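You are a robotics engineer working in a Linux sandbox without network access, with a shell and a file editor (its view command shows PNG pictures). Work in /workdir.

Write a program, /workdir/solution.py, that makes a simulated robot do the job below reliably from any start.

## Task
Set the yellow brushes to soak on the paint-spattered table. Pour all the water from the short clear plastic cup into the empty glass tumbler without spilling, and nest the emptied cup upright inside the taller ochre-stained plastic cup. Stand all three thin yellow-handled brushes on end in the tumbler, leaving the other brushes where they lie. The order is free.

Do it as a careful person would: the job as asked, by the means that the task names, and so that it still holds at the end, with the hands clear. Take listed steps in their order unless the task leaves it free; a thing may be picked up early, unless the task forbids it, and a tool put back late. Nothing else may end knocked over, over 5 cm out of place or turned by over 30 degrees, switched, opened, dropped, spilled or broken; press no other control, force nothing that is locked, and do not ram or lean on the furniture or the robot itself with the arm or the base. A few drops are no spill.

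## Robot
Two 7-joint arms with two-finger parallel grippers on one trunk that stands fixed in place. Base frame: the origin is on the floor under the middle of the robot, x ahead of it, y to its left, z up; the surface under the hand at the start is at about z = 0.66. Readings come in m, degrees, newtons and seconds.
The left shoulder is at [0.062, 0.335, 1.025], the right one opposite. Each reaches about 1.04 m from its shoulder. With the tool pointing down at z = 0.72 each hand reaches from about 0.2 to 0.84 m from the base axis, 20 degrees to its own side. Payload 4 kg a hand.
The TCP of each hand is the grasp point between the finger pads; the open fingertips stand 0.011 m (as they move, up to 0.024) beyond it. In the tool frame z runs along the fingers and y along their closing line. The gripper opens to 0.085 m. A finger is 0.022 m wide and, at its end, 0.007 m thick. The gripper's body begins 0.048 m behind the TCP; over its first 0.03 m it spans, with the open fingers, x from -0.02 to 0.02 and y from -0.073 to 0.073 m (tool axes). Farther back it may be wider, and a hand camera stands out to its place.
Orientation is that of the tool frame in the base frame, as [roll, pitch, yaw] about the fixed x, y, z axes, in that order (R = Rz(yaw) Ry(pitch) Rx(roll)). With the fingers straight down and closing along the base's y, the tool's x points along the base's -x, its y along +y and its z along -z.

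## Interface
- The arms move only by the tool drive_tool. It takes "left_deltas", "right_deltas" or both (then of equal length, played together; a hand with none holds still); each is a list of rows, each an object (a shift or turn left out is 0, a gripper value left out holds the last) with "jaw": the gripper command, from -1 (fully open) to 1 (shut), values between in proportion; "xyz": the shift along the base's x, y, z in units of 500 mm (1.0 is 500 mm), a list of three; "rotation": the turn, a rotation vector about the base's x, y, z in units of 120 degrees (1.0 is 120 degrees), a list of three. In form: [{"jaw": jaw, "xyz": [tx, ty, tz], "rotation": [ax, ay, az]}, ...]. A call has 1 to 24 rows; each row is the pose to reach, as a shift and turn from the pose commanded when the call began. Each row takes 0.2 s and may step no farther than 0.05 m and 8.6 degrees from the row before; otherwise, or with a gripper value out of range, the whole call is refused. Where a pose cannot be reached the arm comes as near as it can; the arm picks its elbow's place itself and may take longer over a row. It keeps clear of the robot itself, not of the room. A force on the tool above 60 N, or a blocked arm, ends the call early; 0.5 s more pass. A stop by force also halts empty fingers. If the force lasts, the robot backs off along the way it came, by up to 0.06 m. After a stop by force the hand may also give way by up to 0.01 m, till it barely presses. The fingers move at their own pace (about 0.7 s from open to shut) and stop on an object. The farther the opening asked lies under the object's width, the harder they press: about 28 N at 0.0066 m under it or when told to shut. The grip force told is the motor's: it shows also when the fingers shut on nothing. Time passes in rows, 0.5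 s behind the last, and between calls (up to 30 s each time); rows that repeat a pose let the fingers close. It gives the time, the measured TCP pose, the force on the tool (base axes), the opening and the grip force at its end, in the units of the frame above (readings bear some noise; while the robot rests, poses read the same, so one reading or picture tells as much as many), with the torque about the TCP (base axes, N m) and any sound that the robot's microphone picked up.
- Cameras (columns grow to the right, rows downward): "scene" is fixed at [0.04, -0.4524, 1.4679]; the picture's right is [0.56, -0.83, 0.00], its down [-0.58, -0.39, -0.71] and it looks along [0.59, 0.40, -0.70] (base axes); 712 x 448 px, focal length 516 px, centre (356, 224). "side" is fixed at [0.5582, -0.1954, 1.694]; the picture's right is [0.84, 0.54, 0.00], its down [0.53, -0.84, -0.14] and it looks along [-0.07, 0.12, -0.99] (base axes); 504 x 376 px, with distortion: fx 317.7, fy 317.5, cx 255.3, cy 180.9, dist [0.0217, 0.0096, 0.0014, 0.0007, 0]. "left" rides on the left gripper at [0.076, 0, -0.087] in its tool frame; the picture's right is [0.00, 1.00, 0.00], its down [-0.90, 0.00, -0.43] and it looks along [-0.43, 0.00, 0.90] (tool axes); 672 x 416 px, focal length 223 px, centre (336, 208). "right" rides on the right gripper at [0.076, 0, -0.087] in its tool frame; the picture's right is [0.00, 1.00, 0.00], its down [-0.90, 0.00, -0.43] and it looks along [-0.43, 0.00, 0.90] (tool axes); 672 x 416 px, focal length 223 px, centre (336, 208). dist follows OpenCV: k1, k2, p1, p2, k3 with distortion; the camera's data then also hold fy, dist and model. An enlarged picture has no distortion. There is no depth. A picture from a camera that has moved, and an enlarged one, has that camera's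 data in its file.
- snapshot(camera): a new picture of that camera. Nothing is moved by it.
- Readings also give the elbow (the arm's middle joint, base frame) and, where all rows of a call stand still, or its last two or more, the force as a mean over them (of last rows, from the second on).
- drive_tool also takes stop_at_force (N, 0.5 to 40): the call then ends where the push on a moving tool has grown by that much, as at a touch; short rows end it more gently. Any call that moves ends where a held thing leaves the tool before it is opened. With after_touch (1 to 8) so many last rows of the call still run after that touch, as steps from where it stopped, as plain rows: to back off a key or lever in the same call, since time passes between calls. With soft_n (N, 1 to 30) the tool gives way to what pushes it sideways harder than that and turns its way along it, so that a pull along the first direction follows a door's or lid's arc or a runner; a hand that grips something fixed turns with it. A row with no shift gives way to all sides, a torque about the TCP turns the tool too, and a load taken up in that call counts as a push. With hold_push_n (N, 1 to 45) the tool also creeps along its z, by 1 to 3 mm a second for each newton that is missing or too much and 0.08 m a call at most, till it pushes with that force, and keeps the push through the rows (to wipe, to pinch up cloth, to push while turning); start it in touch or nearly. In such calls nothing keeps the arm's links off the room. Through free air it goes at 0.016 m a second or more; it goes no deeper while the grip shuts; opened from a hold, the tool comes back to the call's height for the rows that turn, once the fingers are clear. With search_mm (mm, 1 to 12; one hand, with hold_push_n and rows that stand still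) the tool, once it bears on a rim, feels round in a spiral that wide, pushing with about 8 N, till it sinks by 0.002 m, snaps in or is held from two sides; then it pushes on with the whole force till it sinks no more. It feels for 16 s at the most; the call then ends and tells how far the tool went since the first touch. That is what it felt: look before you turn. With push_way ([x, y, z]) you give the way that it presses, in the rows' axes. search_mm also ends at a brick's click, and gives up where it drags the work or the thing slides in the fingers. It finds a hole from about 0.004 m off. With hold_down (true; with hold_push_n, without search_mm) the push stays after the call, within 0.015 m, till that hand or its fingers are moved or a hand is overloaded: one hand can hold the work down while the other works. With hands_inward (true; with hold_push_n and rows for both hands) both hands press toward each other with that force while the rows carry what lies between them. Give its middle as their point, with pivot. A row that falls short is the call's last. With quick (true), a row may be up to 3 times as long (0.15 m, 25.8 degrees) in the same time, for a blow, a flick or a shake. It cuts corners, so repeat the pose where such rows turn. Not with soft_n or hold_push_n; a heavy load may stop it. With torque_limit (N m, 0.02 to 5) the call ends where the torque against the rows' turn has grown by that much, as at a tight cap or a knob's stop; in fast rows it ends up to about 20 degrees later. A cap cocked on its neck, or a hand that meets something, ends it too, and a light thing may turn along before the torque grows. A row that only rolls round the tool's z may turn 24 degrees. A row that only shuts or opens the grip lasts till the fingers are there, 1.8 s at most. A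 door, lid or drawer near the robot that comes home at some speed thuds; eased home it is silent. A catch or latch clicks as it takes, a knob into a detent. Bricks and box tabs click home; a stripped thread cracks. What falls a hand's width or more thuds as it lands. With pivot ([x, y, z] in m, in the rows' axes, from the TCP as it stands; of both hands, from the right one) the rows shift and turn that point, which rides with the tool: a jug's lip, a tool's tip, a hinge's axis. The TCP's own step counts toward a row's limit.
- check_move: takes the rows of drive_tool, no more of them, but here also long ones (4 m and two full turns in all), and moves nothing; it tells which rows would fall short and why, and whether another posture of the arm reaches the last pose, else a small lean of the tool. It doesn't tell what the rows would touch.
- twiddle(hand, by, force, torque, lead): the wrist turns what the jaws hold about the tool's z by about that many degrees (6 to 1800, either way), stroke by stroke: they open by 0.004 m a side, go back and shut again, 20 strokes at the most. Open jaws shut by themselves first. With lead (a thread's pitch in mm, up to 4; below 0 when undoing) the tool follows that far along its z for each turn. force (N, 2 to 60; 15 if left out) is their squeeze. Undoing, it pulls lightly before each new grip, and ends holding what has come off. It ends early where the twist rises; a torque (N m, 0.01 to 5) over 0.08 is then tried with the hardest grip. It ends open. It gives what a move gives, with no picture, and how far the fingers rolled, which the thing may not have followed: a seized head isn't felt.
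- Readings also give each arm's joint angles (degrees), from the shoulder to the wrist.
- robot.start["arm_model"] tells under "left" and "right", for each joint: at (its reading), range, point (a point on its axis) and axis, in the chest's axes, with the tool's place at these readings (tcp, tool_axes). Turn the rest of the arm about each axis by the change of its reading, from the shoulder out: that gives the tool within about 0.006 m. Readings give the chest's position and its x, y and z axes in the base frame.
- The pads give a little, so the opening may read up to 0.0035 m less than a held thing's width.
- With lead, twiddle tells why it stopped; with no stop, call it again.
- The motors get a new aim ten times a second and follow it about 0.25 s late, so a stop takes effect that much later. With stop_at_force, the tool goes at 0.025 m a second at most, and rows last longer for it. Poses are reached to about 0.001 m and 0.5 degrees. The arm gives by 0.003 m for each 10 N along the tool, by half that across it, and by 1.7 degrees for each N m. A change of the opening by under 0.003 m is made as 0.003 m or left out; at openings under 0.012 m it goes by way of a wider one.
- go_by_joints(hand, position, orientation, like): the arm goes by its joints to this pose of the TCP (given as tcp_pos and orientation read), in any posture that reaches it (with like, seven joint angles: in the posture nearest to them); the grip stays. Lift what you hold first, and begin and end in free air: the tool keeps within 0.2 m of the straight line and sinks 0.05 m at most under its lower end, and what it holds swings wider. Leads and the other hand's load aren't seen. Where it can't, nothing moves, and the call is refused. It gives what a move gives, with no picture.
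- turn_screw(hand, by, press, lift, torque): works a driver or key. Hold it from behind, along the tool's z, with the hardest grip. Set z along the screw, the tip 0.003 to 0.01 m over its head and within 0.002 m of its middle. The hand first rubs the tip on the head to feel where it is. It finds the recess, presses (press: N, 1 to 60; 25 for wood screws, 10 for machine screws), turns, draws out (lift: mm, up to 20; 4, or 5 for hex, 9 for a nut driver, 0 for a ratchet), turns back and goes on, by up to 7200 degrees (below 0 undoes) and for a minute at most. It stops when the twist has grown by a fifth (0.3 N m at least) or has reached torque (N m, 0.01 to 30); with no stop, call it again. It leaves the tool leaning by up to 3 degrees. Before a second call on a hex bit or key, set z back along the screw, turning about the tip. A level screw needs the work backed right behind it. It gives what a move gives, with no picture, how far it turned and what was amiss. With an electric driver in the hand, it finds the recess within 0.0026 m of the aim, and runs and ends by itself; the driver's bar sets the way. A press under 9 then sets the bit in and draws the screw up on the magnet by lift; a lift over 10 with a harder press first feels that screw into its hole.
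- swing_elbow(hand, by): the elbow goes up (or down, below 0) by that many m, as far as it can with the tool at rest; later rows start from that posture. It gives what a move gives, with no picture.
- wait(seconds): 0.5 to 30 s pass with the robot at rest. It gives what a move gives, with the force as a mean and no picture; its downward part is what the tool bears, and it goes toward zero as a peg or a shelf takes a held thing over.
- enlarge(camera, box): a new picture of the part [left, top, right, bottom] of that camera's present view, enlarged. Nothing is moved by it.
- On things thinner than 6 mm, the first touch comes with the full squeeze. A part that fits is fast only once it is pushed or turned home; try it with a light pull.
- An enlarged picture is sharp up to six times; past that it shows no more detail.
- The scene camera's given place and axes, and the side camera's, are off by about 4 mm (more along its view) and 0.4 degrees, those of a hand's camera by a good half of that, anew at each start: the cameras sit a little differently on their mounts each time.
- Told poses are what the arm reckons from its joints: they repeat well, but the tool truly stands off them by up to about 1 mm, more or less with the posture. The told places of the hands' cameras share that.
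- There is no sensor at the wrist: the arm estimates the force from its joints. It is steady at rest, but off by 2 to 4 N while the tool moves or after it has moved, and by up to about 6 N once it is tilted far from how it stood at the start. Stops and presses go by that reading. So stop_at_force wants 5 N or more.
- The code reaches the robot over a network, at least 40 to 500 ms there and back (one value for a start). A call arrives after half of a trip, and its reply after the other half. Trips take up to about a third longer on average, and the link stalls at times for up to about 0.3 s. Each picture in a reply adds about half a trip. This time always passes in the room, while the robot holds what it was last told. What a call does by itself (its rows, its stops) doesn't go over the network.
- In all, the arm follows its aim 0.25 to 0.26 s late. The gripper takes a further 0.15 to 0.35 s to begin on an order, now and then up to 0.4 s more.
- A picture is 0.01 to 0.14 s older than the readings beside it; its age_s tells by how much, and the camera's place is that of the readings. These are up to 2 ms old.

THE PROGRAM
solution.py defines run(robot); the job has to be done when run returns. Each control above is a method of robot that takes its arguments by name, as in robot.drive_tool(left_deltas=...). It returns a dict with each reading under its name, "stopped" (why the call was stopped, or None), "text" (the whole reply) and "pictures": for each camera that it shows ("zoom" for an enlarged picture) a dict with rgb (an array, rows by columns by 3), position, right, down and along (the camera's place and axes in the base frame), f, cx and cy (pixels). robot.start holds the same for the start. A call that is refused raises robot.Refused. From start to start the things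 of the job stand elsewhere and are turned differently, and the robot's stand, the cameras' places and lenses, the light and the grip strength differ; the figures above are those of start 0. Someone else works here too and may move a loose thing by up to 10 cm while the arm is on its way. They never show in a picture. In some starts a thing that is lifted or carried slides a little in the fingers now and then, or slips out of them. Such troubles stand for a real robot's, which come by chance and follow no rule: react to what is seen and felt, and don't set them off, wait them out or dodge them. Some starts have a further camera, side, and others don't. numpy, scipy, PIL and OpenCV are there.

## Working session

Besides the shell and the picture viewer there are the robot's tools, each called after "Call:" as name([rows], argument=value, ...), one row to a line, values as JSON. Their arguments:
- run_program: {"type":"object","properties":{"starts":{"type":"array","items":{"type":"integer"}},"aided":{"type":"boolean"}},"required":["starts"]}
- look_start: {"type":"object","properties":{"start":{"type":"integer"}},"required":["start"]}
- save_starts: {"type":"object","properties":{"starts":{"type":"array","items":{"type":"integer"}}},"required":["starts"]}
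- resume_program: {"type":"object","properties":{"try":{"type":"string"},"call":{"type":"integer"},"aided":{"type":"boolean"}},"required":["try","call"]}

Start 0 reads:
t: 0.0
left_tcp_pos: [0.4555, 0.0657, 1.119]
left_orientation: [-179.9, 0.1, 179.8]
left_ft_force: [0.0, 0.0, 0.0]
left_moment: [0.0, 0.0, 0.0]
left_grip_width: 0.0853
left_grasp_force: 0.0
left_joint angles: [23.4, 23.6, -17.4, 64.3, 6.9, 92.9, 141.2]
left_elbow: [0.2151, 0.2689, 1.4109]
right_tcp_pos: [0.4504, -0.3046, 1.1045]
right_orientation: [180.0, 0.0, 180.0]
right_ft_force: [0.0, 0.0, 0.0]
right_moment: [0.0, 0.0, 0.0]
right_grip_width: 0.0853
right_grasp_force: 0.1
right_joint angles: [-46.4, 34.4, -89.9, 82.2, 34.6, 96.3, 140.8]
right_elbow: [0.2119, -0.5061, 1.3759]
chest position: [0.0, 0.0, 1.0249]
chest axes: [[1.0, 0.0002, 0.0], [-0.0002, 1.0, 0.0], [0.0, 0.0, 1.0]]
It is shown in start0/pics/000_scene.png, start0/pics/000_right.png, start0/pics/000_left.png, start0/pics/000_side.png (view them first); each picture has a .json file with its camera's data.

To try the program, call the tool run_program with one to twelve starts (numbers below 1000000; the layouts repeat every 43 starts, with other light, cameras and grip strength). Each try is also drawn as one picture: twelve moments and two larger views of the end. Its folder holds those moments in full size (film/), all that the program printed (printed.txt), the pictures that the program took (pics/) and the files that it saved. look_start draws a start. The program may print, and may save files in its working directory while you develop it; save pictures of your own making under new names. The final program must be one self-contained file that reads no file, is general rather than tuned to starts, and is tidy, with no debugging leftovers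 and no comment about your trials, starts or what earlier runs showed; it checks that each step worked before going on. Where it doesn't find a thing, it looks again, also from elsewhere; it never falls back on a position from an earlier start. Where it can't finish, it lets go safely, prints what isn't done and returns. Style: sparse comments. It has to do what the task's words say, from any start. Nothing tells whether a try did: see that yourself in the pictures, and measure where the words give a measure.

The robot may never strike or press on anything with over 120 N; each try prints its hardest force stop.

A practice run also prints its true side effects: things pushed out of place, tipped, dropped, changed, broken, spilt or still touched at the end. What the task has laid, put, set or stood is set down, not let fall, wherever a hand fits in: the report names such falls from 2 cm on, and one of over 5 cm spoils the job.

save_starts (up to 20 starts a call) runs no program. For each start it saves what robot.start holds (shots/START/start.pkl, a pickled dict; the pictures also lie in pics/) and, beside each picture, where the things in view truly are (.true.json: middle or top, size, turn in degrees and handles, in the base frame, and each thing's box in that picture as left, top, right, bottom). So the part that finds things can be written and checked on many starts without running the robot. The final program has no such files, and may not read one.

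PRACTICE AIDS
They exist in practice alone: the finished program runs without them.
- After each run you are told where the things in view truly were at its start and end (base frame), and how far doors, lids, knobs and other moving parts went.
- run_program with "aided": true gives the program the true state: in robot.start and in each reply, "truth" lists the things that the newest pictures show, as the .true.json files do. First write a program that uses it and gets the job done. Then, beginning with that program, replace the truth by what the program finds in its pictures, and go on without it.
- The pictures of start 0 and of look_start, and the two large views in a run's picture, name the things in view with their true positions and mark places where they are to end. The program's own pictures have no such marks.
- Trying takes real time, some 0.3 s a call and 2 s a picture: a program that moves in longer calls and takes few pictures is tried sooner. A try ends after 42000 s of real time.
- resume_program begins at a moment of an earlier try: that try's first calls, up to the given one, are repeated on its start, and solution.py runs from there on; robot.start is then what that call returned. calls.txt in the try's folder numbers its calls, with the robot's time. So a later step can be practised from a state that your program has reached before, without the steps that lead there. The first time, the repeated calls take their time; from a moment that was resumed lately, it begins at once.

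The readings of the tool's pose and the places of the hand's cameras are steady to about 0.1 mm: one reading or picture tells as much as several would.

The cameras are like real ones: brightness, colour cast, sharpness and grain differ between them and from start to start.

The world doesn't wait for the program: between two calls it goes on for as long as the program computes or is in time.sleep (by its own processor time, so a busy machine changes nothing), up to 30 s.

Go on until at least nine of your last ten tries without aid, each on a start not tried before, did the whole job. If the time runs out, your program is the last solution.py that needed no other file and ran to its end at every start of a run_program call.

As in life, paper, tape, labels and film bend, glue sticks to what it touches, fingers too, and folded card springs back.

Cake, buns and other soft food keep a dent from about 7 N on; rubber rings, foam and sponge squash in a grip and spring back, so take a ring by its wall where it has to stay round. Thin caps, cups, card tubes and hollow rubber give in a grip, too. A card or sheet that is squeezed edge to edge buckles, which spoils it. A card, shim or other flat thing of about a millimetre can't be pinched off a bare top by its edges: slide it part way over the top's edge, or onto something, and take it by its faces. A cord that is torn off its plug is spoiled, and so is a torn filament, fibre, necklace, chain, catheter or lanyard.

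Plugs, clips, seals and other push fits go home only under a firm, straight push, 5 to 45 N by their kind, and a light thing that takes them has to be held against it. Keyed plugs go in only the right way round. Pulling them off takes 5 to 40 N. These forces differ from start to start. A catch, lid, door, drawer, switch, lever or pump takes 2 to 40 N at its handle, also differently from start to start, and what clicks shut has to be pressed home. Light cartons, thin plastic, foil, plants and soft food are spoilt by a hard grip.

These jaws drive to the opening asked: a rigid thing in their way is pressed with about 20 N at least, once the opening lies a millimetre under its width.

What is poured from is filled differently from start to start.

```bash
cd /workdir; ls -laR . | head -50; cat start0/pics/*.json; nproc; free -g; python3 -c "import cv2, numpy, scipy; print(cv2.__version__, numpy.__version__, scipy.__version__)"; python3 --version; pip list 2>/dev/null
```

```text
.:
total 16
drwxr-xr-x  4 agent agent 4096 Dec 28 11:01 .
drwxr-xr-x 22 root  root  4096 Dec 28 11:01 ..
drwxr-xr-x  2 agent agent 4096 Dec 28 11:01 pics
drwxr-xr-x  3 agent agent 4096 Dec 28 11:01 start0

./pics:
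total 8
drwxr-xr-x 2 agent agent 4096 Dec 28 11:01 .
drwxr-xr-x 4 agent agent 4096 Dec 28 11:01 ..

./start0:
total 12
drwxr-xr-x 3 agent agent 4096 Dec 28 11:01 .
drwxr-xr-x 4 agent agent 4096 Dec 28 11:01 ..
drwxr-xr-x 2 agent agent 4096 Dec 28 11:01 pics

./start0/pics:
total 1868
drwxr-xr-x 2 agent agent   4096 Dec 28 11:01 .
drwxr-xr-x 3 agent agent   4096 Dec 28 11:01 ..
-rw-r--r-- 1 agent agent    197 Jan  1  1970 000_left.json
-rw-r--r-- 1 agent agent 512270 Jan  1  1970 000_left.png
-rw-r--r-- 1 agent agent    198 Jan  1  1970 000_right.json
-rw-r--r-- 1 agent agent 461356 Jan  1  1970 000_right.png
-rw-r--r-- 1 agent agent    196 Jan  1  1970 000_scene.json
-rw-r--r-- 1 agent agent 541888 Jan  1  1970 000_scene.png
-rw-r--r-- 1 agent agent    272 Jan  1  1970 000_side.json
-rw-r--r-- 1 agent agent 360607 Jan  1  1970 000_side.png
{"position": [0.3791, 0.0662, 1.2062], "right": [0.0036, 1.0, -0.0017], "down": [0.9028, -0.0025, 0.4302], "along": [0.4302, -0.0031, -0.9028], "f": 223.2, "cx": 336.0, "cy": 208.0, "age_s": 0.034}{"position": [0.3744, -0.3048, 1.1915], "right": [0.0009, 1.0, -0.0008], "down": [0.9031, -0.0006, 0.4294], "along": [0.4294, -0.0011, -0.9031], "f": 223.2, "cx": 336.0, "cy": 208.0, "age_s": 0.025}{"position": [0.04, -0.4524, 1.4679], "right": [0.5576, -0.8301, 0.0], "down": [-0.5808, -0.3901, -0.7145], "along": [0.5931, 0.3984, -0.6997], "f": 515.9, "cx": 356.0, "cy": 224.0, "age_s": 0.07}{"position": [0.5582, -0.1954, 1.694], "right": [0.8435, 0.5371, 0.0], "down": [0.532, -0.8355, -0.1375], "along": [-0.0738, 0.116, -0.9905], "f": 317.7, "cx": 255.3, "cy": 180.9, "fy": 317.5, "dist": [0.0217, 0.0096, 0.0014, 0.0007, 0], "model": "radial", "age_s": 0.063}2
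               total        used        free      shared  buff/cache   available
Mem:               3           0           3           0           0           3
Swap:              0           0           0
4.12.0 2.3.5 1.16.1
Python 3.13.15
```

View /workdir/start0/pics/000_scene.png

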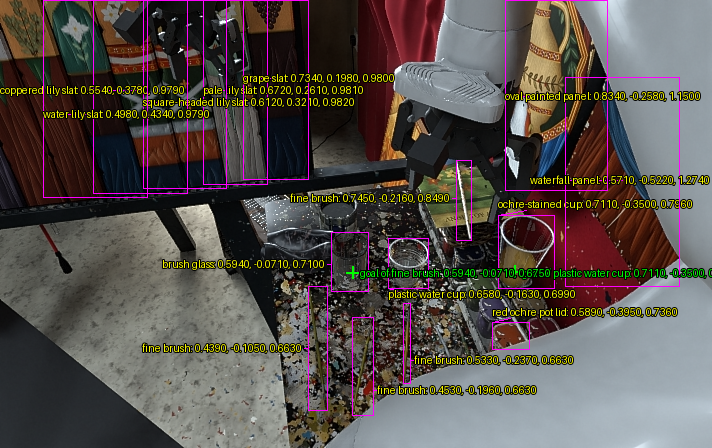

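View /workdir/start0/pics/000_right.png

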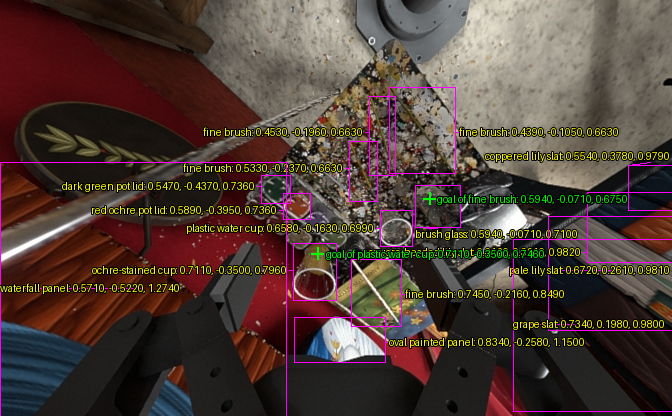

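View /workdir/start0/pics/000_left.png

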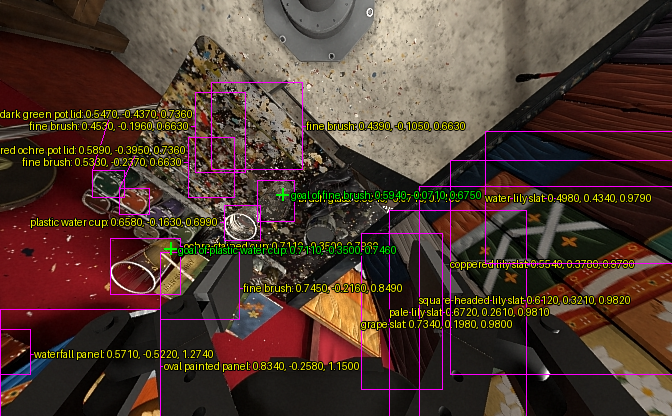

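View /workdir/start0/pics/000_side.png

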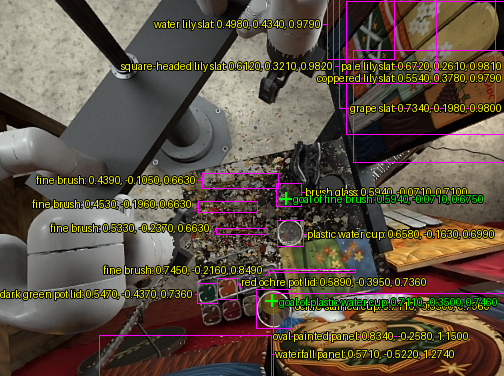

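Call:
save_starts(starts=[0,1,2,3,4,5,6,7,8,9,10,11,12,13,14,15,16,17,18,19])

```text
shots/0: start.pkl, pics/000_scene.true.json, pics/000_right.true.json, pics/000_left.true.json, pics/000_side.true.json
shots/1: start.pkl, pics/000_scene.true.json, pics/000_right.true.json, pics/000_left.true.json, pics/000_side.true.json
shots/2: start.pkl, pics/000_scene.true.json, pics/000_right.true.json, pics/000_left.true.json, pics/000_side.true.json
shots/3: start.pkl, pics/000_scene.true.json, pics/000_right.true.json, pics/000_left.true.json, pics/000_side.true.json
shots/4: start.pkl, pics/000_scene.true.json, pics/000_right.true.json, pics/000_left.true.json, pics/000_side.true.json
shots/5: start.pkl, pics/000_scene.true.json, pics/000_right.true.json, pics/000_left.true.json, pics/000_side.true.json
shots/6: start.pkl, pics/000_scene.true.json, pics/000_right.true.json, pics/000_left.true.json, pics/000_side.true.json
shots/7: start.pkl, pics/000_scene.true.json, pics/000_right.true.json, pics/000_left.true.json, pics/000_side.true.json
shots/8: start.pkl, pics/000_scene.true.json, pics/000_right.true.json, pics/000_left.true.json, pics/000_side.true.json
shots/9: start.pkl, pics/000_scene.true.json, pics/000_right.true.json, pics/000_left.true.json, pics/000_side.true.json
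shots/10: start.pkl, pics/000_scene.true.json, pics/000_right.true.json, pics/000_left.true.json, pics/000_side.true.json
shots/11: start.pkl, pics/000_scene.true.json, pics/000_right.true.json, pics/000_left.true.json, pics/000_side.true.json
shots/12: start.pkl, pics/000_scene.true.json, pics/000_right.true.json, pics/000_left.true.json, pics/000_side.true.json
shots/13: start.pkl, pics/000_scene.true.json, pics/000_right.true.json, pics/000_left.true.json, pics/000_side.true.json
shots/14: start.pkl, pics/000_scene.true.json, pics/000_right.true.json, pics/000_left.true.json, pics/000_side.true.json
shots/15: start.pkl, pics/000_scene.true.json, pics/000_right.true.json, pics/000_left.true.json, pics/000_side.true.json
shots/16: start.pkl, pics/000_scene.true.json, pics/000_right.true.json, pics/000_left.true.json, pics/000_side.true.json
shots/17: start.pkl, pics/000_scene.true.json, pics/000_right.true.json, pics/000_left.true.json, pics/000_side.true.json
shots/18: start.pkl, pics/000_scene.true.json, pics/000_right.true.json, pics/000_left.true.json, pics/000_side.true.json
shots/19: start.pkl, pics/000_scene.true.json, pics/000_right.true.json, pics/000_left.true.json, pics/000_side.true.json
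```

Call:
save_starts(starts=[20,21,22,23,24,25,26,27,28,29,30,31,32])

```text
shots/20: start.pkl, pics/000_scene.true.json, pics/000_right.true.json, pics/000_left.true.json, pics/000_side.true.json
shots/21: start.pkl, pics/000_scene.true.json, pics/000_right.true.json, pics/000_left.true.json, pics/000_side.true.json
shots/22: start.pkl, pics/000_scene.true.json, pics/000_right.true.json, pics/000_left.true.json, pics/000_side.true.json
shots/23: start.pkl, pics/000_scene.true.json, pics/000_right.true.json, pics/000_left.true.json, pics/000_side.true.json
shots/24: start.pkl, pics/000_scene.true.json, pics/000_right.true.json, pics/000_left.true.json, pics/000_side.true.json
shots/25: start.pkl, pics/000_scene.true.json, pics/000_right.true.json, pics/000_left.true.json, pics/000_side.true.json
shots/26: start.pkl, pics/000_scene.true.json, pics/000_right.true.json, pics/000_left.true.json, pics/000_side.true.json
shots/27: start.pkl, pics/000_scene.true.json, pics/000_right.true.json, pics/000_left.true.json, pics/000_side.true.json
shots/28: start.pkl, pics/000_scene.true.json, pics/000_right.true.json, pics/000_left.true.json, pics/000_side.true.json
shots/29: start.pkl, pics/000_scene.true.json, pics/000_right.true.json, pics/000_left.true.json, pics/000_side.true.json
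shots/30: start.pkl, pics/000_scene.true.json, pics/000_right.true.json, pics/000_left.true.json, pics/000_side.true.json
shots/31: start.pkl, pics/000_scene.true.json, pics/000_right.true.json, pics/000_left.true.json, pics/000_side.true.json
shots/32: start.pkl, pics/000_scene.true.json, pics/000_right.true.json, pics/000_left.true.json, pics/000_side.true.json
```

```bash
cd /workdir; ls -R shots/0; cat shots/0/pics/000_scene.true.json; echo; cat shots/0/pics/000_right.true.json; python3 -c "
import pickle
d=pickle.load(open('shots/0/start.pkl','rb'))
for k,v in d.items():
    if k=='pictures':
        for c,p in v.items(): print(c,{a:(b if a!='rgb' else b.shape) for a,b in p.items()})
    else: print(k,v)
"
```

```text
shots/0:
pics
start.pkl

shots/0/pics:
000_left.json
000_left.png
000_left.true.json
000_right.json
000_right.png
000_right.true.json
000_scene.json
000_scene.png
000_scene.true.json
000_side.json
000_side.png
000_side.true.json
{"time_s": 0.0, "things": [{"name": "plastic water cup", "centre": [0.658, -0.163, 0.699], "size": [0.074, 0.074, 0.078], "yaw": -135.0, "tilt": 0, "foot_top_z": [0.66, 0.738], "box": [388, 238, 428, 288]}, {"name": "brush glass", "centre": [0.594, -0.071, 0.71], "size": [0.07, 0.068, 0.1], "yaw": -135.0, "tilt": 0, "foot_top_z": [0.66, 0.76], "box": [331, 232, 368, 291]}, {"name": "ochre-stained cup", "centre": [0.711, -0.35, 0.796], "size": [0.084, 0.084, 0.113], "yaw": -135.0, "tilt": 0, "foot_top_z": [0.739, 0.853], "box": [498, 215, 554, 288]}, {"name": "fine brush", "centre": [0.439, -0.105, 0.663], "size": [0.26, 0.006, 0.006], "yaw": -136.0, "tilt": 0, "foot_top_z": [0.659, 0.666], "box": [308, 286, 327, 410]}, {"name": "fine brush", "centre": [0.453, -0.196, 0.663], "size": [0.193, 0.006, 0.006], "yaw": 23.0, "tilt":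 0, "foot_top_z": [0.659, 0.666], "box": [352, 317, 373, 415]}, {"name": "fine brush", "centre": [0.533, -0.237, 0.663], "size": [0.168, 0.006, 0.006], "yaw": 26.0, "tilt": 0, "foot_top_z": [0.659, 0.666], "box": [403, 303, 410, 383]}, {"name": "waterfall panel", "centre": [0.571, -0.522, 1.274], "size": [0.394, 0.609, 0.03], "yaw": -135.0, "tilt": 90, "foot_top_z": [0.97, 1.579], "box": [565, 77, 679, 286]}, {"name": "pale lily slat", "centre": [0.672, 0.261, 0.981], "size": [0.086, 0.478, 0.019], "yaw": -45.0, "tilt": 78, "foot_top_z": [0.745, 1.217], "box": [203, 0, 267, 184]}, {"name": "square-headed lily slat", "centre": [0.612, 0.321, 0.982], "size": [0.08, 0.479, 0.019], "yaw": -45.0, "tilt": 78, "foot_top_z": [0.745, 1.218], "box": [143, 0, 226, 188]}, {"name": "grape slat", "centre": [0.734, 0.198, 0.98], "size": [0.086, 0.476, 0.019], "yaw": -45.0, "tilt": 78, "foot_top_z": [0.745, 1.215], "box": [243, 0, 308, 179]}, {"name": "coppered lily slat", "centre": [0.554, 0.378, 0.979], "size": [0.079, 0.473, 0.019], "yaw": -45.0, "tilt": 78, "foot_top_z": [0.745, 1.213], "box": [93, 0, 187, 193]}, {"name": "oval painted panel", "centre": [0.834, -0.258, 1.15], "size": [0.337, 0.541, 0.044], "yaw": -135.0, "tilt": 90, "foot_top_z": [0.88, 1.42], "box": [505, 0, 607, 190]}, {"name": "water lily slat", "centre": [0.498, 0.434, 0.979], "size": [0.075, 0.473, 0.019], "yaw": -45.0, "tilt": 78, "foot_top_z": [0.745, 1.213], "box": [43, 0, 147, 197]}, {"name": "fine brush", "centre": [0.745, -0.216, 0.849], "size": [0.224, 0.006, 0.006], "yaw": 32.0, "tilt": 0, "foot_top_z": [0.845, 0.852], "box": [456, 160, 471, 240]}, {"name": "dark green pot lid", "centre": [0.547, -0.437, 0.736], "size": [0.054, 0.054, 0.007], "yaw": -137.0, "tilt": 0, "foot_top_z": [0.732, 0.739]}, {"name":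 "red ochre pot lid", "centre": [0.589, -0.395, 0.736], "size": [0.054, 0.054, 0.007], "yaw": -134.0, "tilt": 0, "foot_top_z": [0.732, 0.739], "box": [492, 322, 529, 349]}]}
{"time_s": 0.0, "things": [{"name": "plastic water cup", "centre": [0.658, -0.163, 0.699], "size": [0.074, 0.074, 0.078], "yaw": -135.0, "tilt": 0, "foot_top_z": [0.66, 0.738], "box": [380, 210, 412, 246]}, {"name": "brush glass", "centre": [0.594, -0.071, 0.71], "size": [0.07, 0.068, 0.1], "yaw": -135.0, "tilt": 0, "foot_top_z": [0.66, 0.76], "box": [415, 185, 460, 227]}, {"name": "ochre-stained cup", "centre": [0.711, -0.35, 0.796], "size": [0.084, 0.084, 0.113], "yaw": -135.0, "tilt": 0, "foot_top_z": [0.739, 0.853], "box": [293, 243, 336, 300]}, {"name": "fine brush", "centre": [0.439, -0.105, 0.663], "size": [0.26, 0.006, 0.006], "yaw": -136.0, "tilt": 0, "foot_top_z": [0.659, 0.666], "box": [389, 87, 455, 173]}, {"name": "fine brush", "centre": [0.453, -0.196, 0.663], "size": [0.193, 0.006, 0.006], "yaw": 23.0, "tilt": 0, "foot_top_z": [0.659, 0.666], "box": [369, 96, 395, 175]}, {"name": "fine brush", "centre": [0.533, -0.237, 0.663], "size": [0.168, 0.006, 0.006], "yaw": 26.0, "tilt": 0, "foot_top_z": [0.659, 0.666], "box": [349, 141, 377, 201]}, {"name": "waterfall panel", "centre": [0.571, -0.522, 1.274], "size": [0.394, 0.609, 0.03], "yaw": -135.0, "tilt": 90, "foot_top_z": [0.97, 1.579], "box": [0, 162, 286, 416]}, {"name": "pale lily slat", "centre": [0.672, 0.261, 0.981], "size": [0.086, 0.478, 0.019], "yaw": -45.0, "tilt": 78, "foot_top_z": [0.745, 1.217], "box": [548, 216, 672, 330]}, {"name": "square-headed lily slat", "centre": [0.612, 0.321, 0.982], "size": [0.08, 0.479, 0.019], "yaw": -45.0, "tilt": 78, "foot_top_z": [0.745, 1.218], "box": [587, 192, 672, 262]}, {"name": "grape slat",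 "centre": [0.734, 0.198, 0.98], "size": [0.086, 0.476, 0.019], "yaw": -45.0, "tilt": 78, "foot_top_z": [0.745, 1.215], "box": [513, 239, 672, 411]}, {"name": "coppered lily slat", "centre": [0.554, 0.378, 0.979], "size": [0.079, 0.473, 0.019], "yaw": -45.0, "tilt": 78, "foot_top_z": [0.745, 1.213], "box": [628, 165, 672, 210]}, {"name": "oval painted panel", "centre": [0.834, -0.258, 1.15], "size": [0.337, 0.541, 0.044], "yaw": -135.0, "tilt": 90, "foot_top_z": [0.88, 1.42], "box": [294, 317, 385, 362]}, {"name": "water lily slat", "centre": [0.498, 0.434, 0.979], "size": [0.075, 0.473, 0.019], "yaw": -45.0, "tilt": 78, "foot_top_z": [0.745, 1.213]}, {"name": "fine brush", "centre": [0.745, -0.216, 0.849], "size": [0.224, 0.006, 0.006], "yaw": 32.0, "tilt": 0, "foot_top_z": [0.845, 0.852], "box": [351, 259, 401, 326]}, {"name": "dark green pot lid", "centre": [0.547, -0.437, 0.736], "size": [0.054, 0.054, 0.007], "yaw": -137.0, "tilt": 0, "foot_top_z": [0.732, 0.739], "box": [261, 175, 290, 203]}, {"name": "red ochre pot lid", "centre": [0.589, -0.395, 0.736], "size": [0.054, 0.054, 0.007], "yaw": -134.0, "tilt": 0, "foot_top_z": [0.732, 0.739], "box": [283, 193, 310, 219]}]}stopped None
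text t: 0.0
left_tcp_pos: [0.4555, 0.0657, 1.119]
left_orientation: [-179.9, 0.1, 179.8]
left_ft_force: [0.0, 0.0, 0.0]
left_moment: [0.0, 0.0, 0.0]
left_grip_width: 0.0853
left_grasp_force: 0.0
left_joint angles: [23.4, 23.6, -17.4, 64.3, 6.9, 92.9, 141.2]
left_elbow: [0.2151, 0.2689, 1.4109]
right_tcp_pos: [0.4504, -0.3046, 1.1045]
right_orientation: [180.0, 0.0, 180.0]
right_ft_force: [0.0, 0.0, 0.0]
right_moment: [0.0, 0.0, 0.0]
right_grip_width: 0.0853
right_grasp_force: 0.1
right_joint angles: [-46.4, 34.4, -89.9, 82.2, 34.6, 96.3, 140.8]
right_elbow: [0.2119, -0.5061, 1.3759]
chest position: [0.0, 0.0, 1.0249]
chest axes: [[1.0, 0.0002, 0.0], [-0.0002, 1.0, 0.0], [0.0, 0.0, 1.0]]
t 0.0
left_tcp_pos [0.4555, 0.0657, 1.119]
left_orientation [-179.9, 0.1, 179.8]
left_ft_force [0.0, 0.0, 0.0]
left_moment [0.0, 0.0, 0.0]
left_grip_width 0.0853
left_grasp_force 0.0
left_joint angles [23.4, 23.6, -17.4, 64.3, 6.9, 92.9, 141.2]
left_elbow [0.2151, 0.2689, 1.4109]
right_tcp_pos [0.4504, -0.3046, 1.1045]
right_orientation [180.0, 0.0, 180.0]
right_ft_force [0.0, 0.0, 0.0]
right_moment [0.0, 0.0, 0.0]
right_grip_width 0.0853
right_grasp_force 0.1
right_joint angles [-46.4, 34.4, -89.9, 82.2, 34.6, 96.3, 140.8]
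right_elbow [0.2119, -0.5061, 1.3759]
chest position [0.0, 0.0, 1.0249]
chest axes [[1.0, 0.0002, 0.0], [-0.0002, 1.0, 0.0], [0.0, 0.0, 1.0]]
scene {'position': array([ 0.04  , -0.4524,  1.4679]), 'right': array([ 0.5576, -0.8301,  0.    ]), 'down': array([-0.5808, -0.3901, -0.7145]), 'along': array([ 0.5931,  0.3984, -0.6997]), 'f': 515.9, 'cx': 356.0, 'cy': 224.0, 'age_s': 0.07, 'rgb': (448, 712, 3)}
right {'position': array([ 0.3744, -0.3048,  1.1915]), 'right': array([ 9.e-04,  1.e+00, -8.e-04]), 'down': array([ 9.031e-01, -6.000e-04,  4.294e-01]), 'along': array([ 0.4294, -0.0011, -0.9031]), 'f': 223.2, 'cx': 336.0, 'cy': 208.0, 'age_s': 0.025, 'rgb': (416, 672, 3)}
left {'position': array([0.3791, 0.0662, 1.2062]), 'right': array([ 0.0036,  1.    , -0.0017]), 'down': array([ 0.9028, -0.0025,  0.4302]), 'along': array([ 0.4302, -0.0031, -0.9028]), 'f': 223.2, 'cx': 336.0, 'cy': 208.0, 'age_s': 0.034, 'rgb': (416, 672, 3)}
side {'position': array([ 0.5582, -0.1954,  1.694 ]), 'right': array([0.8435, 0.5371, 0.    ]), 'down': array([ 0.532 , -0.8355, -0.1375]), 'along': array([-0.0738,  0.116 , -0.9905]), 'f': 317.7, 'cx': 255.3, 'cy': 180.9, 'fy': 317.5, 'dist': array([0.0217, 0.0096, 0.0014, 0.0007, 0.    ]), 'model': 'radial', 'age_s': 0.063, 'rgb': (376, 504, 3)}
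arm_model {'left': {'at': [23.41, 23.62, -17.36, 64.28, 6.89, 92.94, 141.17], 'range': [[-175.0, 175.0], [-126.0, 126.0], [-175.0, 175.0], [2.0, 145.0], [-175.0, 175.0], [-117.0, 117.0], [-175.0, 175.0]], 'point': [[0.06, 0.33, -0.1284], [0.0621, 0.3349, 0.0], [0.142, 0.3073, 0.1928], [0.2154, 0.2689, 0.3863], [0.373, 0.133, 0.3981], [0.4551, 0.0662, 0.4037], [0.4552, 0.0659, 0.2363]], 'axis': [[0.0, 0.0, -1.0], [0.3973, 0.9177, 0.0], [0.3677, -0.1592, 0.9162], [0.63, 0.7673, -0.1195], [0.7758, -0.6287, 0.053], [0.6296, 0.7769, 0.0002], [0.0015, -0.0009, -1.0]], 'slides': [False, False, False, False, False, False, False], 'tcp': [0.4555, 0.0658, 0.0942], 'tool_axes': [[-1.0, 0.0034, -0.0015], [0.0034, 1.0, -0.0009], [0.0015, -0.0009, -1.0]]}, 'right': {'at': [-46.39, 34.35, -89.93, 82.23, 34.61, 96.33, 140.82], 'range': [[-175.0, 175.0], [-126.0, 126.0], [-175.0, 175.0], [2.0, 145.0], [-175.0, 175.0], [-117.0, 117.0], [-175.0, 175.0]], 'point': [[0.06, -0.33, -0.1284], [0.0561, -0.3337, 0.0], [0.1334, -0.4241, 0.1737], [0.2116, -0.5062, 0.351], [0.3686, -0.3716, 0.3777], [0.4502, -0.305, 0.3894], [0.4502, -0.3048, 0.222]], 'axis': [[0.0, 0.0, 1.0], [0.7241, 0.6897, 0.0], [-0.3892, 0.4085, -0.8256], [-0.5686, 0.5986, 0.5643], [-0.7707, -0.6275, -0.1109], [-0.6314, 0.7755, -0.0003], [-0.0007, -0.0001, 1.0]], 'slides': [False, False, False, False, False, False, False], 'tcp': [0.4503, -0.3048, 0.0799], 'tool_axes': [[-1.0, 0.0005, -0.0007], [0.0005, 1.0, 0.0002], [0.0007, 0.0001, -1.0]]}}
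```

```bash
cd /workdir; cat > tab.py <<'E'
import pickle,json,glob,numpy as np
for s in range(43):
    try: d=pickle.load(open(f'shots/{s}/start.pkl','rb'))
    except: continue
    th={}
    for f in glob.glob(f'shots/{s}/pics/*.true.json'):
        for t in json.load(open(f))['things']:
            th[(t['name'],tuple(t['centre']))]=t
    print('==',s,list(d['pictures']),d['left_tcp_pos'],d['right_tcp_pos'],d['right_orientation'],d['chest position'], 'scene',d['pictures']['scene']['position'],d['pictures']['scene']['f'], d['pictures']['right']['f'])
    for k in sorted(th):
        t=th[k]
        if 'slat' in k[0] and 'grape' not in k[0]: continue
        if 'lid' in k[0] and 'red' not in k[0]: continue
        print('   ',t['name'],t['centre'],t['size'],t['yaw'],t['tilt'],t['foot_top_z'])
E
python3 tab.py | head -150
```

```text
== 0 ['scene', 'right', 'left', 'side'] [0.4555, 0.0657, 1.119] [0.4504, -0.3046, 1.1045] [180.0, 0.0, 180.0] [0.0, 0.0, 1.0249] scene [ 0.04   -0.4524  1.4679] 515.9 223.2
    brush glass [0.594, -0.071, 0.71] [0.07, 0.068, 0.1] -135.0 0 [0.66, 0.76]
    fine brush [0.439, -0.105, 0.663] [0.26, 0.006, 0.006] -136.0 0 [0.659, 0.666]
    fine brush [0.453, -0.196, 0.663] [0.193, 0.006, 0.006] 23.0 0 [0.659, 0.666]
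    fine brush [0.533, -0.237, 0.663] [0.168, 0.006, 0.006] 26.0 0 [0.659, 0.666]
    fine brush [0.745, -0.216, 0.849] [0.224, 0.006, 0.006] 32.0 0 [0.845, 0.852]
    grape slat [0.734, 0.198, 0.98] [0.086, 0.476, 0.019] -45.0 78 [0.745, 1.215]
    ochre-stained cup [0.711, -0.35, 0.796] [0.084, 0.084, 0.113] -135.0 0 [0.739, 0.853]
    oval painted panel [0.834, -0.258, 1.15] [0.337, 0.541, 0.044] -135.0 90 [0.88, 1.42]
    plastic water cup [0.658, -0.163, 0.699] [0.074, 0.074, 0.078] -135.0 0 [0.66, 0.738]
    red ochre pot lid [0.589, -0.395, 0.736] [0.054, 0.054, 0.007] -134.0 0 [0.732, 0.739]
    waterfall panel [0.571, -0.522, 1.274] [0.394, 0.609, 0.03] -135.0 90 [0.97, 1.579]
== 1 ['scene', 'right', 'left', 'side'] [0.4525, 0.0834, 1.0657] [0.4168, -0.3495, 1.1287] [-180.0, 0.0, 179.9] [0.0001, -0.0001, 1.0249] scene [-0.0247 -0.4128  1.4555] 535.9 223.2
    brush glass [0.561, -0.047, 0.71] [0.07, 0.068, 0.1] -82.0 0 [0.66, 0.76]
    fine brush [0.407, -0.138, 0.663] [0.193, 0.006, 0.006] -135.0 0 [0.659, 0.666]
    fine brush [0.409, -0.044, 0.663] [0.26, 0.006, 0.006] -140.0 0 [0.659, 0.666]
    fine brush [0.488, -0.216, 0.663] [0.168, 0.006, 0.006] 17.0 0 [0.659, 0.666]
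    grape slat [0.699, 0.233, 0.98] [0.086, 0.476, 0.019] -45.0 78 [0.745, 1.215]
    ochre-stained cup [0.675, -0.315, 0.796] [0.084, 0.084, 0.113] -135.0 0 [0.739, 0.853]
    oval painted panel [0.798, -0.223, 1.15] [0.337, 0.541, 0.044] -135.0 90 [0.88, 1.42]Traceback (most recent call last):
  File "/workdir/tab.py", line 14, in <module>
    print('   ',t['name'],t['centre'],t['size'],t['yaw'],t['tilt'],t['foot_top_z'])
                                      ~^^^^^^^^
KeyError: 'size'
```

```bash
cd /workdir; cat > mont.py <<'E'
import sys,cv2,numpy as np
def mont(files,out,cols=2,scale=1.0):
    ims=[cv2.imread(f) if isinstance(f,str) else f for f in files]
    ims=[cv2.resize(i,None,fx=scale,fy=scale,interpolation=cv2.INTER_CUBIC if scale>1 else cv2.INTER_AREA) for i in ims]
    h=max(i.shape[0] for i in ims);w=max(i.shape[1] for i in ims)
    rows=(len(ims)+cols-1)//cols
    M=np.zeros((rows*h,cols*w,3),np.uint8)
    for k,i in enumerate(ims): M[k//cols*h:k//cols*h+i.shape[0],k%cols*w:k%cols*w+i.shape[1]]=i
    cv2.imwrite(out,M)
if __name__=='__main__':
    mont(sys.argv[4:],sys.argv[1],int(sys.argv[2]),float(sys.argv[3]))
E
mkdir -p v; python3 mont.py v/a.png 1 2 shots/0/pics/000_scene.png; python3 mont.py v/b.png 1 2.2 shots/0/pics/000_right.png;  python3 mont.py v/c.png 1 2.8 shots/0/pics/000_side.png
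```

```text
(no output)
```

View /workdir/v/a.png

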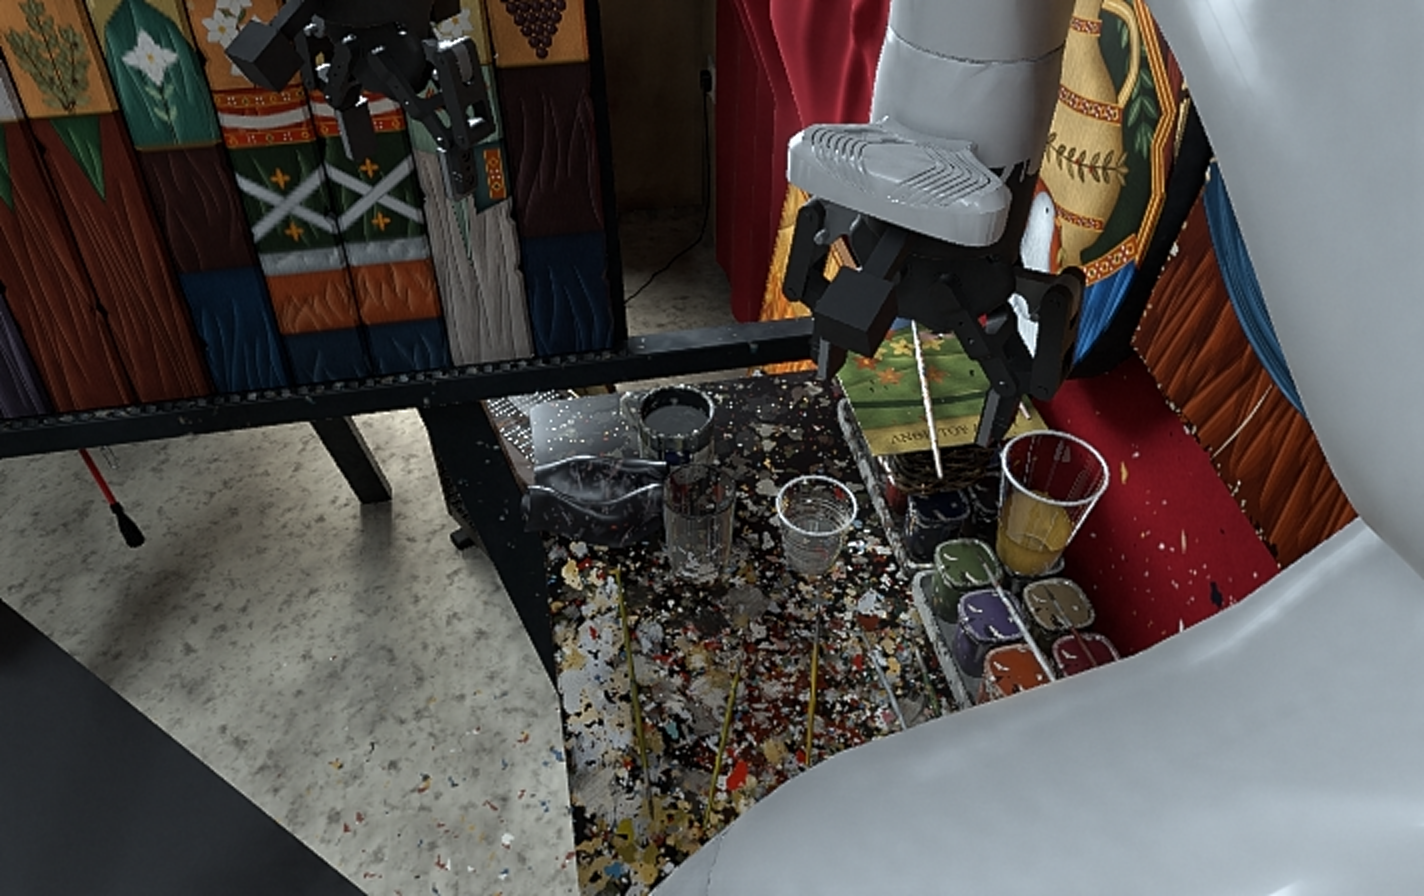

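View /workdir/v/b.png

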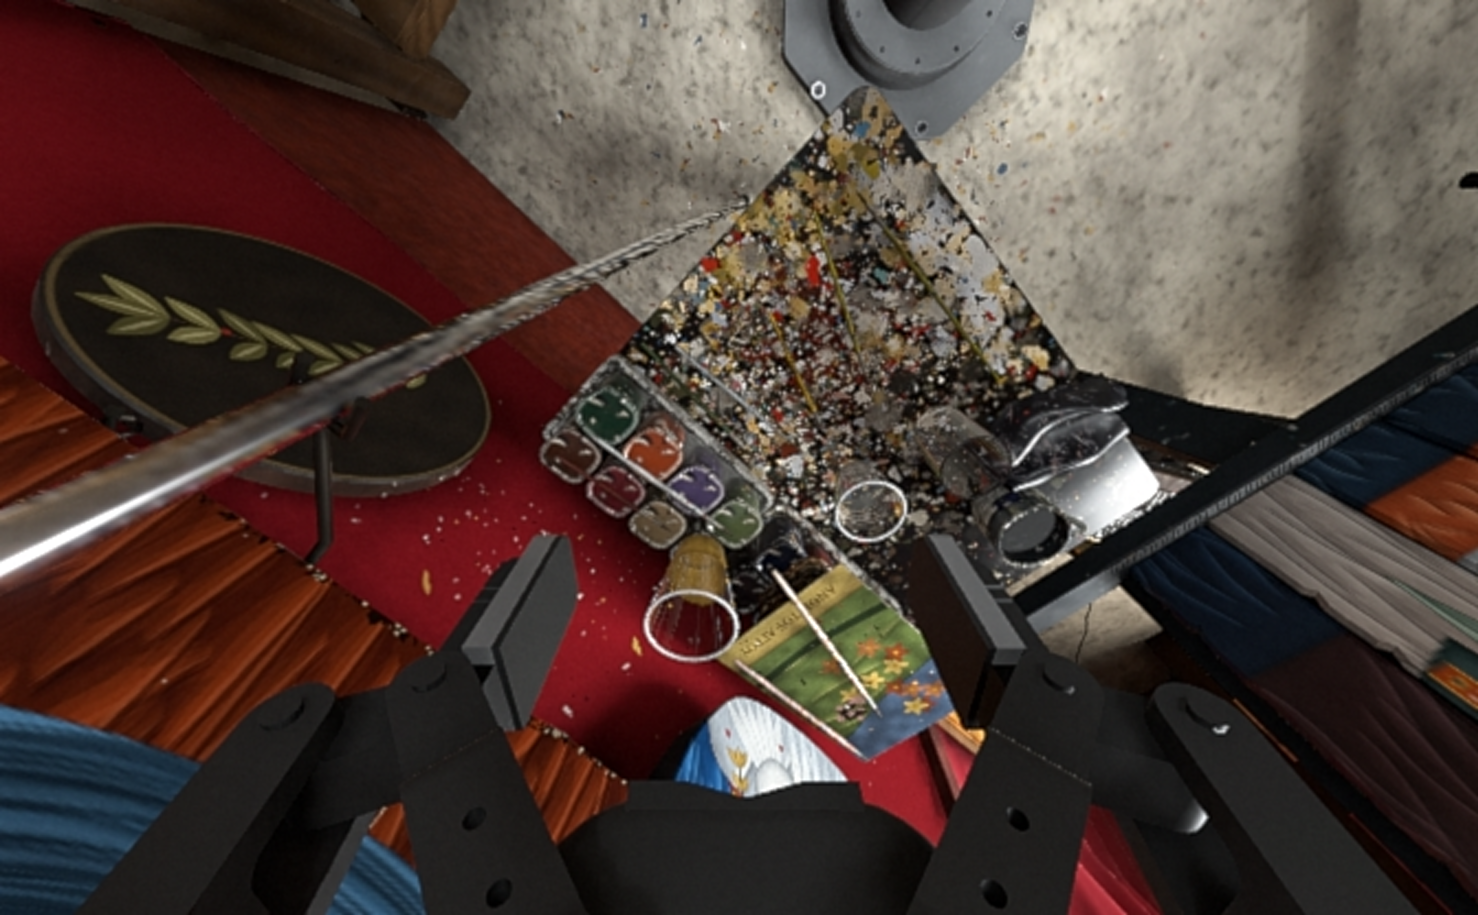

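View /workdir/v/c.png

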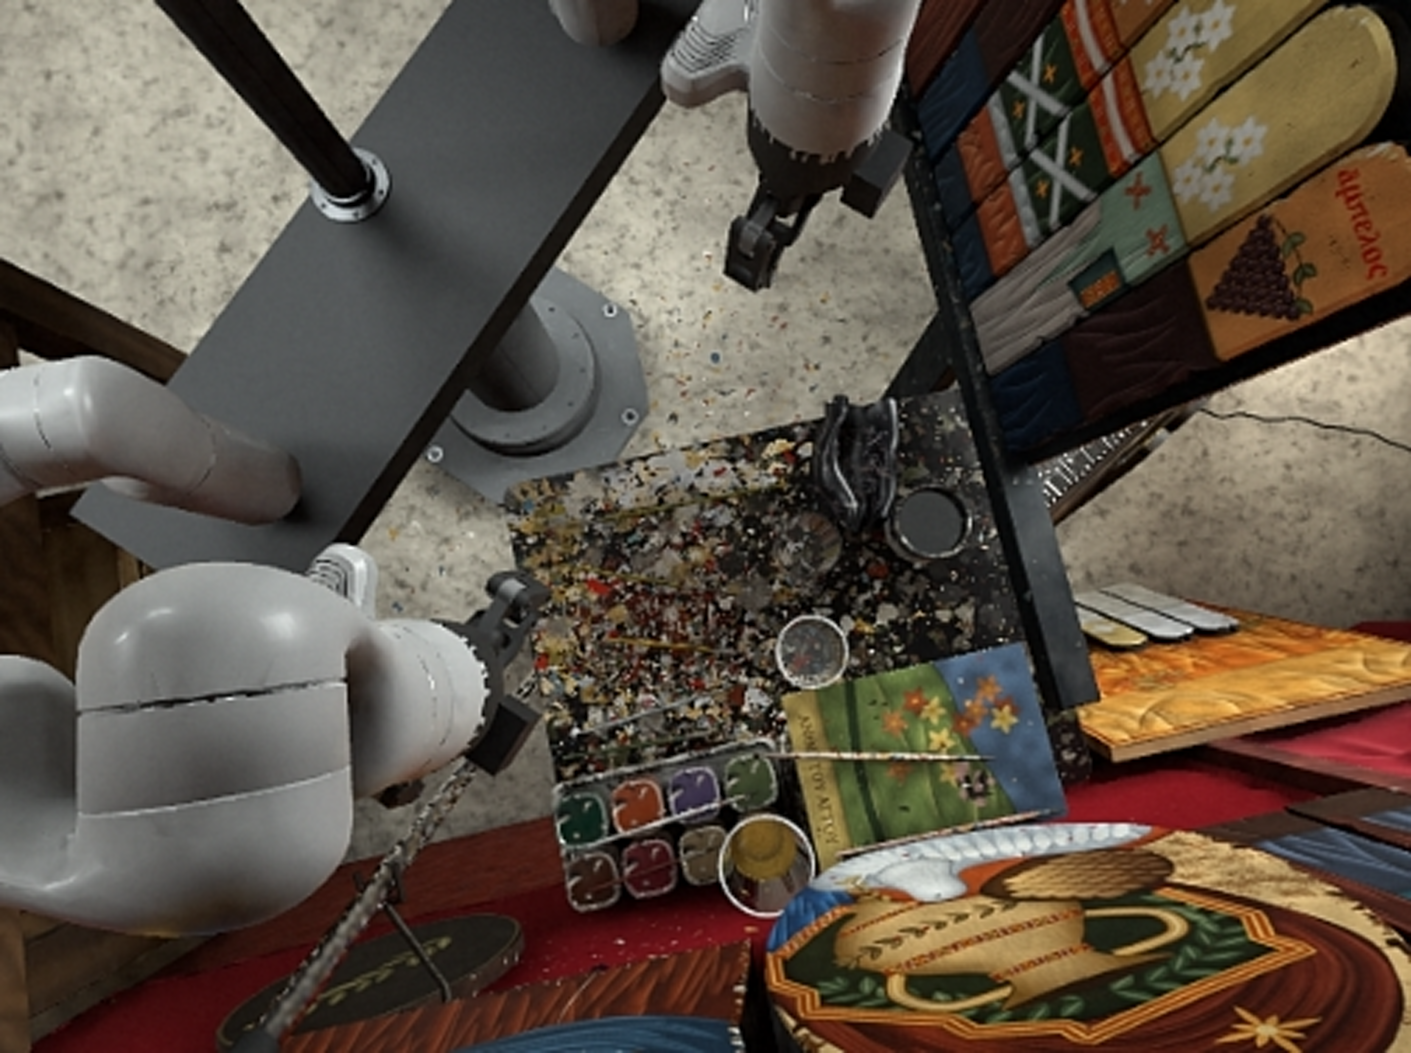

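```bash
cd /workdir; cat > tab.py <<'E'
import pickle,json,glob,numpy as np
def truth(s):
    th={}
    for f in glob.glob(f'shots/{s}/pics/*.true.json'):
        for t in json.load(open(f))['things']:
            th[(t['name'],tuple(t.get('centre',t.get('top',[0]))))]=t
    return [th[k] for k in sorted(th)]
if __name__=='__main__':
  names={}
  for s in range(43):
    try: d=pickle.load(open(f'shots/{s}/start.pkl','rb'))
    except: continue
    T=truth(s)
    for t in T: names[t['name']]=t
    g=lambda n:[t for t in T if t['name']==n]
    o=g('oval painted panel')[0]
    off=np.array(o['centre'][:2])-[0.834,-0.258]
    f=lambda t:'(%.3f %.3f %.3f)'%(t['centre'][0]-off[0],t['centre'][1]-off[1],t['centre'][2])
    print(s,len(d['pictures']),'off',off.round(3),o['yaw'],'G',f(g('brush glass')[0]),'W',f(g('plastic water cup')[0]),'O',f(g('ochre-stained cup')[0]),' '.join('%d:%s%d'%(t['size'][0]*1000,f(t),t['yaw']) for t in sorted(g('fine brush'),key=lambda t:t['size'][0]) if t['centre'][2]<0.8))
  for n,t in names.items(): print(t)
E
python3 tab.py
```

```text
0 4 off [0. 0.] -135.0 G (0.594 -0.071 0.710) W (0.658 -0.163 0.699) O (0.711 -0.350 0.796) 168:(0.533 -0.237 0.663)26 193:(0.453 -0.196 0.663)23 260:(0.439 -0.105 0.663)-136
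1 4 off [-0.036  0.035] -135.0 G (0.597 -0.082 0.710) W (0.658 -0.162 0.699) O (0.711 -0.350 0.796) 168:(0.524 -0.251 0.663)17 193:(0.443 -0.173 0.663)-135 260:(0.445 -0.079 0.663)-140
2 4 off [-0.036  0.035] -135.0 G (0.595 -0.070 0.710) W (0.658 -0.162 0.699) O (0.711 -0.350 0.796) 168:(0.532 -0.220 0.663)18 186:(0.627 -0.382 0.742)50 193:(0.443 -0.173 0.663)-135 260:(0.469 -0.095 0.663)38Traceback (most recent call last):
  File "/workdir/tab.py", line 16, in <module>
    o=g('oval painted panel')[0]
      ~~~~~~~~~~~~~~~~~~~~~~~^^^
IndexError: list index out of range
```

```bash
cd /workdir; cat > tab.py <<'E'
import pickle,json,glob,numpy as np
def truth(s):
    th={}
    for f in glob.glob(f'shots/{s}/pics/*.true.json'):
        for t in json.load(open(f))['things']:
            th[(t['name'],tuple(t.get('centre',t.get('top',[0]))))]=t
    return [th[k] for k in sorted(th)]
if __name__=='__main__':
  names={}
  for s in range(43):
    try: d=pickle.load(open(f'shots/{s}/start.pkl','rb'))
    except: continue
    T=truth(s)
    for t in T: names[t['name']]=t
    g=lambda n:[t for t in T if t['name']==n]
    o=g('grape slat')[0]
    off=np.array(o['centre'][:2])-[0.734,0.198]
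    f=lambda t:'(%.3f %.3f)'%(t['centre'][0]-off[0],t['centre'][1]-off[1])
    print(s,len(d['pictures']),'off',off.round(3),o['yaw'],o['centre'][2],'G',f(g('brush glass')[0]),'W',f(g('plastic water cup')[0]),'O',f(g('ochre-stained cup')[0]),' '.join('%d:%s%d'%(t['size'][0]*1000,f(t),t['yaw']) for t in sorted(g('fine brush'),key=lambda t:t['size'][0]) if t['centre'][2]<0.7))
  for n,t in names.items(): print(t)
E
python3 tab.py
```

```text
0 4 off [0. 0.] -45.0 0.98 G (0.594 -0.071) W (0.658 -0.163) O (0.711 -0.350) 168:(0.533 -0.237)26 193:(0.453 -0.196)23 260:(0.439 -0.105)-136
1 4 off [-0.035  0.035] -45.0 0.98 G (0.596 -0.082) W (0.657 -0.162) O (0.710 -0.350) 168:(0.523 -0.251)17 193:(0.442 -0.173)-135 260:(0.444 -0.079)-140
2 4 off [-0.035  0.035] -45.0 0.98 G (0.594 -0.070) W (0.657 -0.162) O (0.710 -0.350) 168:(0.531 -0.220)18 193:(0.442 -0.173)-135 260:(0.468 -0.095)38Traceback (most recent call last):
  File "/workdir/tab.py", line 16, in <module>
    o=g('grape slat')[0]
      ~~~~~~~~~~~~~~~^^^
IndexError: list index out of range
```

```bash
cd /workdir; python3 -c "
from tab import *
for t in truth(3): print(t)
"; python3 mont.py v/a.png 3 0.9 shots/{1,2,3,4,5,6,7,8,9,10,11,12}/pics/000_scene.png
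```

```text
{'name': 'brush glass', 'centre': [0.544, -0.065, 0.71], 'size': [0.07, 0.068, 0.1], 'yaw': -143.0, 'tilt': 0, 'foot_top_z': [0.66, 0.76], 'box': [262, 191, 297, 231]}
{'name': 'burnt umber pot lid', 'centre': [0.554, -0.444, 0.736], 'size': [0.054, 0.054, 0.007], 'yaw': -134.0, 'tilt': 0, 'foot_top_z': [0.732, 0.739], 'box': [114, 205, 141, 228]}
{'name': 'dark green pot lid', 'centre': [0.512, -0.402, 0.736], 'size': [0.054, 0.054, 0.007], 'yaw': -137.0, 'tilt': 0, 'foot_top_z': [0.732, 0.739], 'box': [124, 189, 152, 213]}
{'name': 'fine brush', 'centre': [0.392, -0.018, 0.663], 'size': [0.26, 0.006, 0.006], 'yaw': 35.0, 'tilt': 0, 'foot_top_z': [0.659, 0.666], 'box': [262, 97, 329, 185]}
{'name': 'fine brush', 'centre': [0.407, -0.138, 0.663], 'size': [0.193, 0.006, 0.006], 'yaw': -135.0, 'tilt': 0, 'foot_top_z': [0.659, 0.666], 'box': [218, 122, 281, 177]}
{'name': 'fine brush', 'centre': [0.453, -0.184, 0.663], 'size': [0.168, 0.006, 0.006], 'yaw': -135.0, 'tilt': 0, 'foot_top_z': [0.659, 0.666], 'box': [208, 146, 262, 191]}
{'name': 'fine brush', 'centre': [0.591, -0.347, 0.742], 'size': [0.186, 0.006, 0.006], 'yaw': 50.0, 'tilt': 0, 'foot_top_z': [0.739, 0.745], 'box': [132, 209, 202, 250]}
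{'name': 'fine brush', 'centre': [0.601, -0.399, 0.742], 'size': [0.146, 0.006, 0.006], 'yaw': 51.0, 'tilt': 0, 'foot_top_z': [0.739, 0.745], 'box': [121, 217, 177, 249]}
{'name': 'ochre-stained cup', 'centre': [0.675, -0.315, 0.796], 'size': [0.084, 0.084, 0.113], 'yaw': -135.0, 'tilt': 0, 'foot_top_z': [0.739, 0.853], 'box': [142, 250, 202, 303]}
{'name': 'pale lily slat', 'centre': [0.636, 0.296, 0.981], 'size': [0.086, 0.478, 0.019], 'yaw': -45.0, 'tilt': 78, 'foot_top_z': [0.745, 1.217], 'box': [396, 226, 545, 416]}
{'name': 'plastic water cup', 'centre': [0.622, -0.127, 0.699], 'size': [0.074, 0.074, 0.078], 'yaw': -135.0, 'tilt': 0, 'foot_top_z': [0.66, 0.738], 'box': [244, 219, 275, 253]}
{'name': 'red ochre pot lid', 'centre': [0.554, -0.36, 0.736], 'size': [0.054, 0.054, 0.007], 'yaw': -134.0, 'tilt': 0, 'foot_top_z': [0.732, 0.739], 'box': [148, 205, 175, 228]}
{'name': 'round painted panel', 'centre': [0.434, -0.598, 0.82], 'size': [0.26, 0.29, 0.016], 'yaw': -135.0, 'tilt': 90, 'foot_top_z': [0.675, 0.965], 'box': [0, 135, 91, 236]}
{'name': 'square-headed lily slat', 'centre': [0.576, 0.356, 0.982], 'size': [0.08, 0.479, 0.019], 'yaw': -45.0, 'tilt': 78, 'foot_top_z': [0.745, 1.218], 'box': [425, 205, 596, 412]}
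{'name': 'violet pot lid', 'centre': [0.596, -0.318, 0.736], 'size': [0.054, 0.054, 0.007], 'yaw': -136.0, 'tilt': 0, 'foot_top_z': [0.732, 0.739], 'box': [170, 220, 196, 242]}
{'name': 'waterfall panel', 'centre': [0.536, -0.487, 1.274], 'size': [0.394, 0.609, 0.03], 'yaw': -135.0, 'tilt': 90, 'foot_top_z': [0.97, 1.579], 'box': [0, 307, 76, 416]}
```

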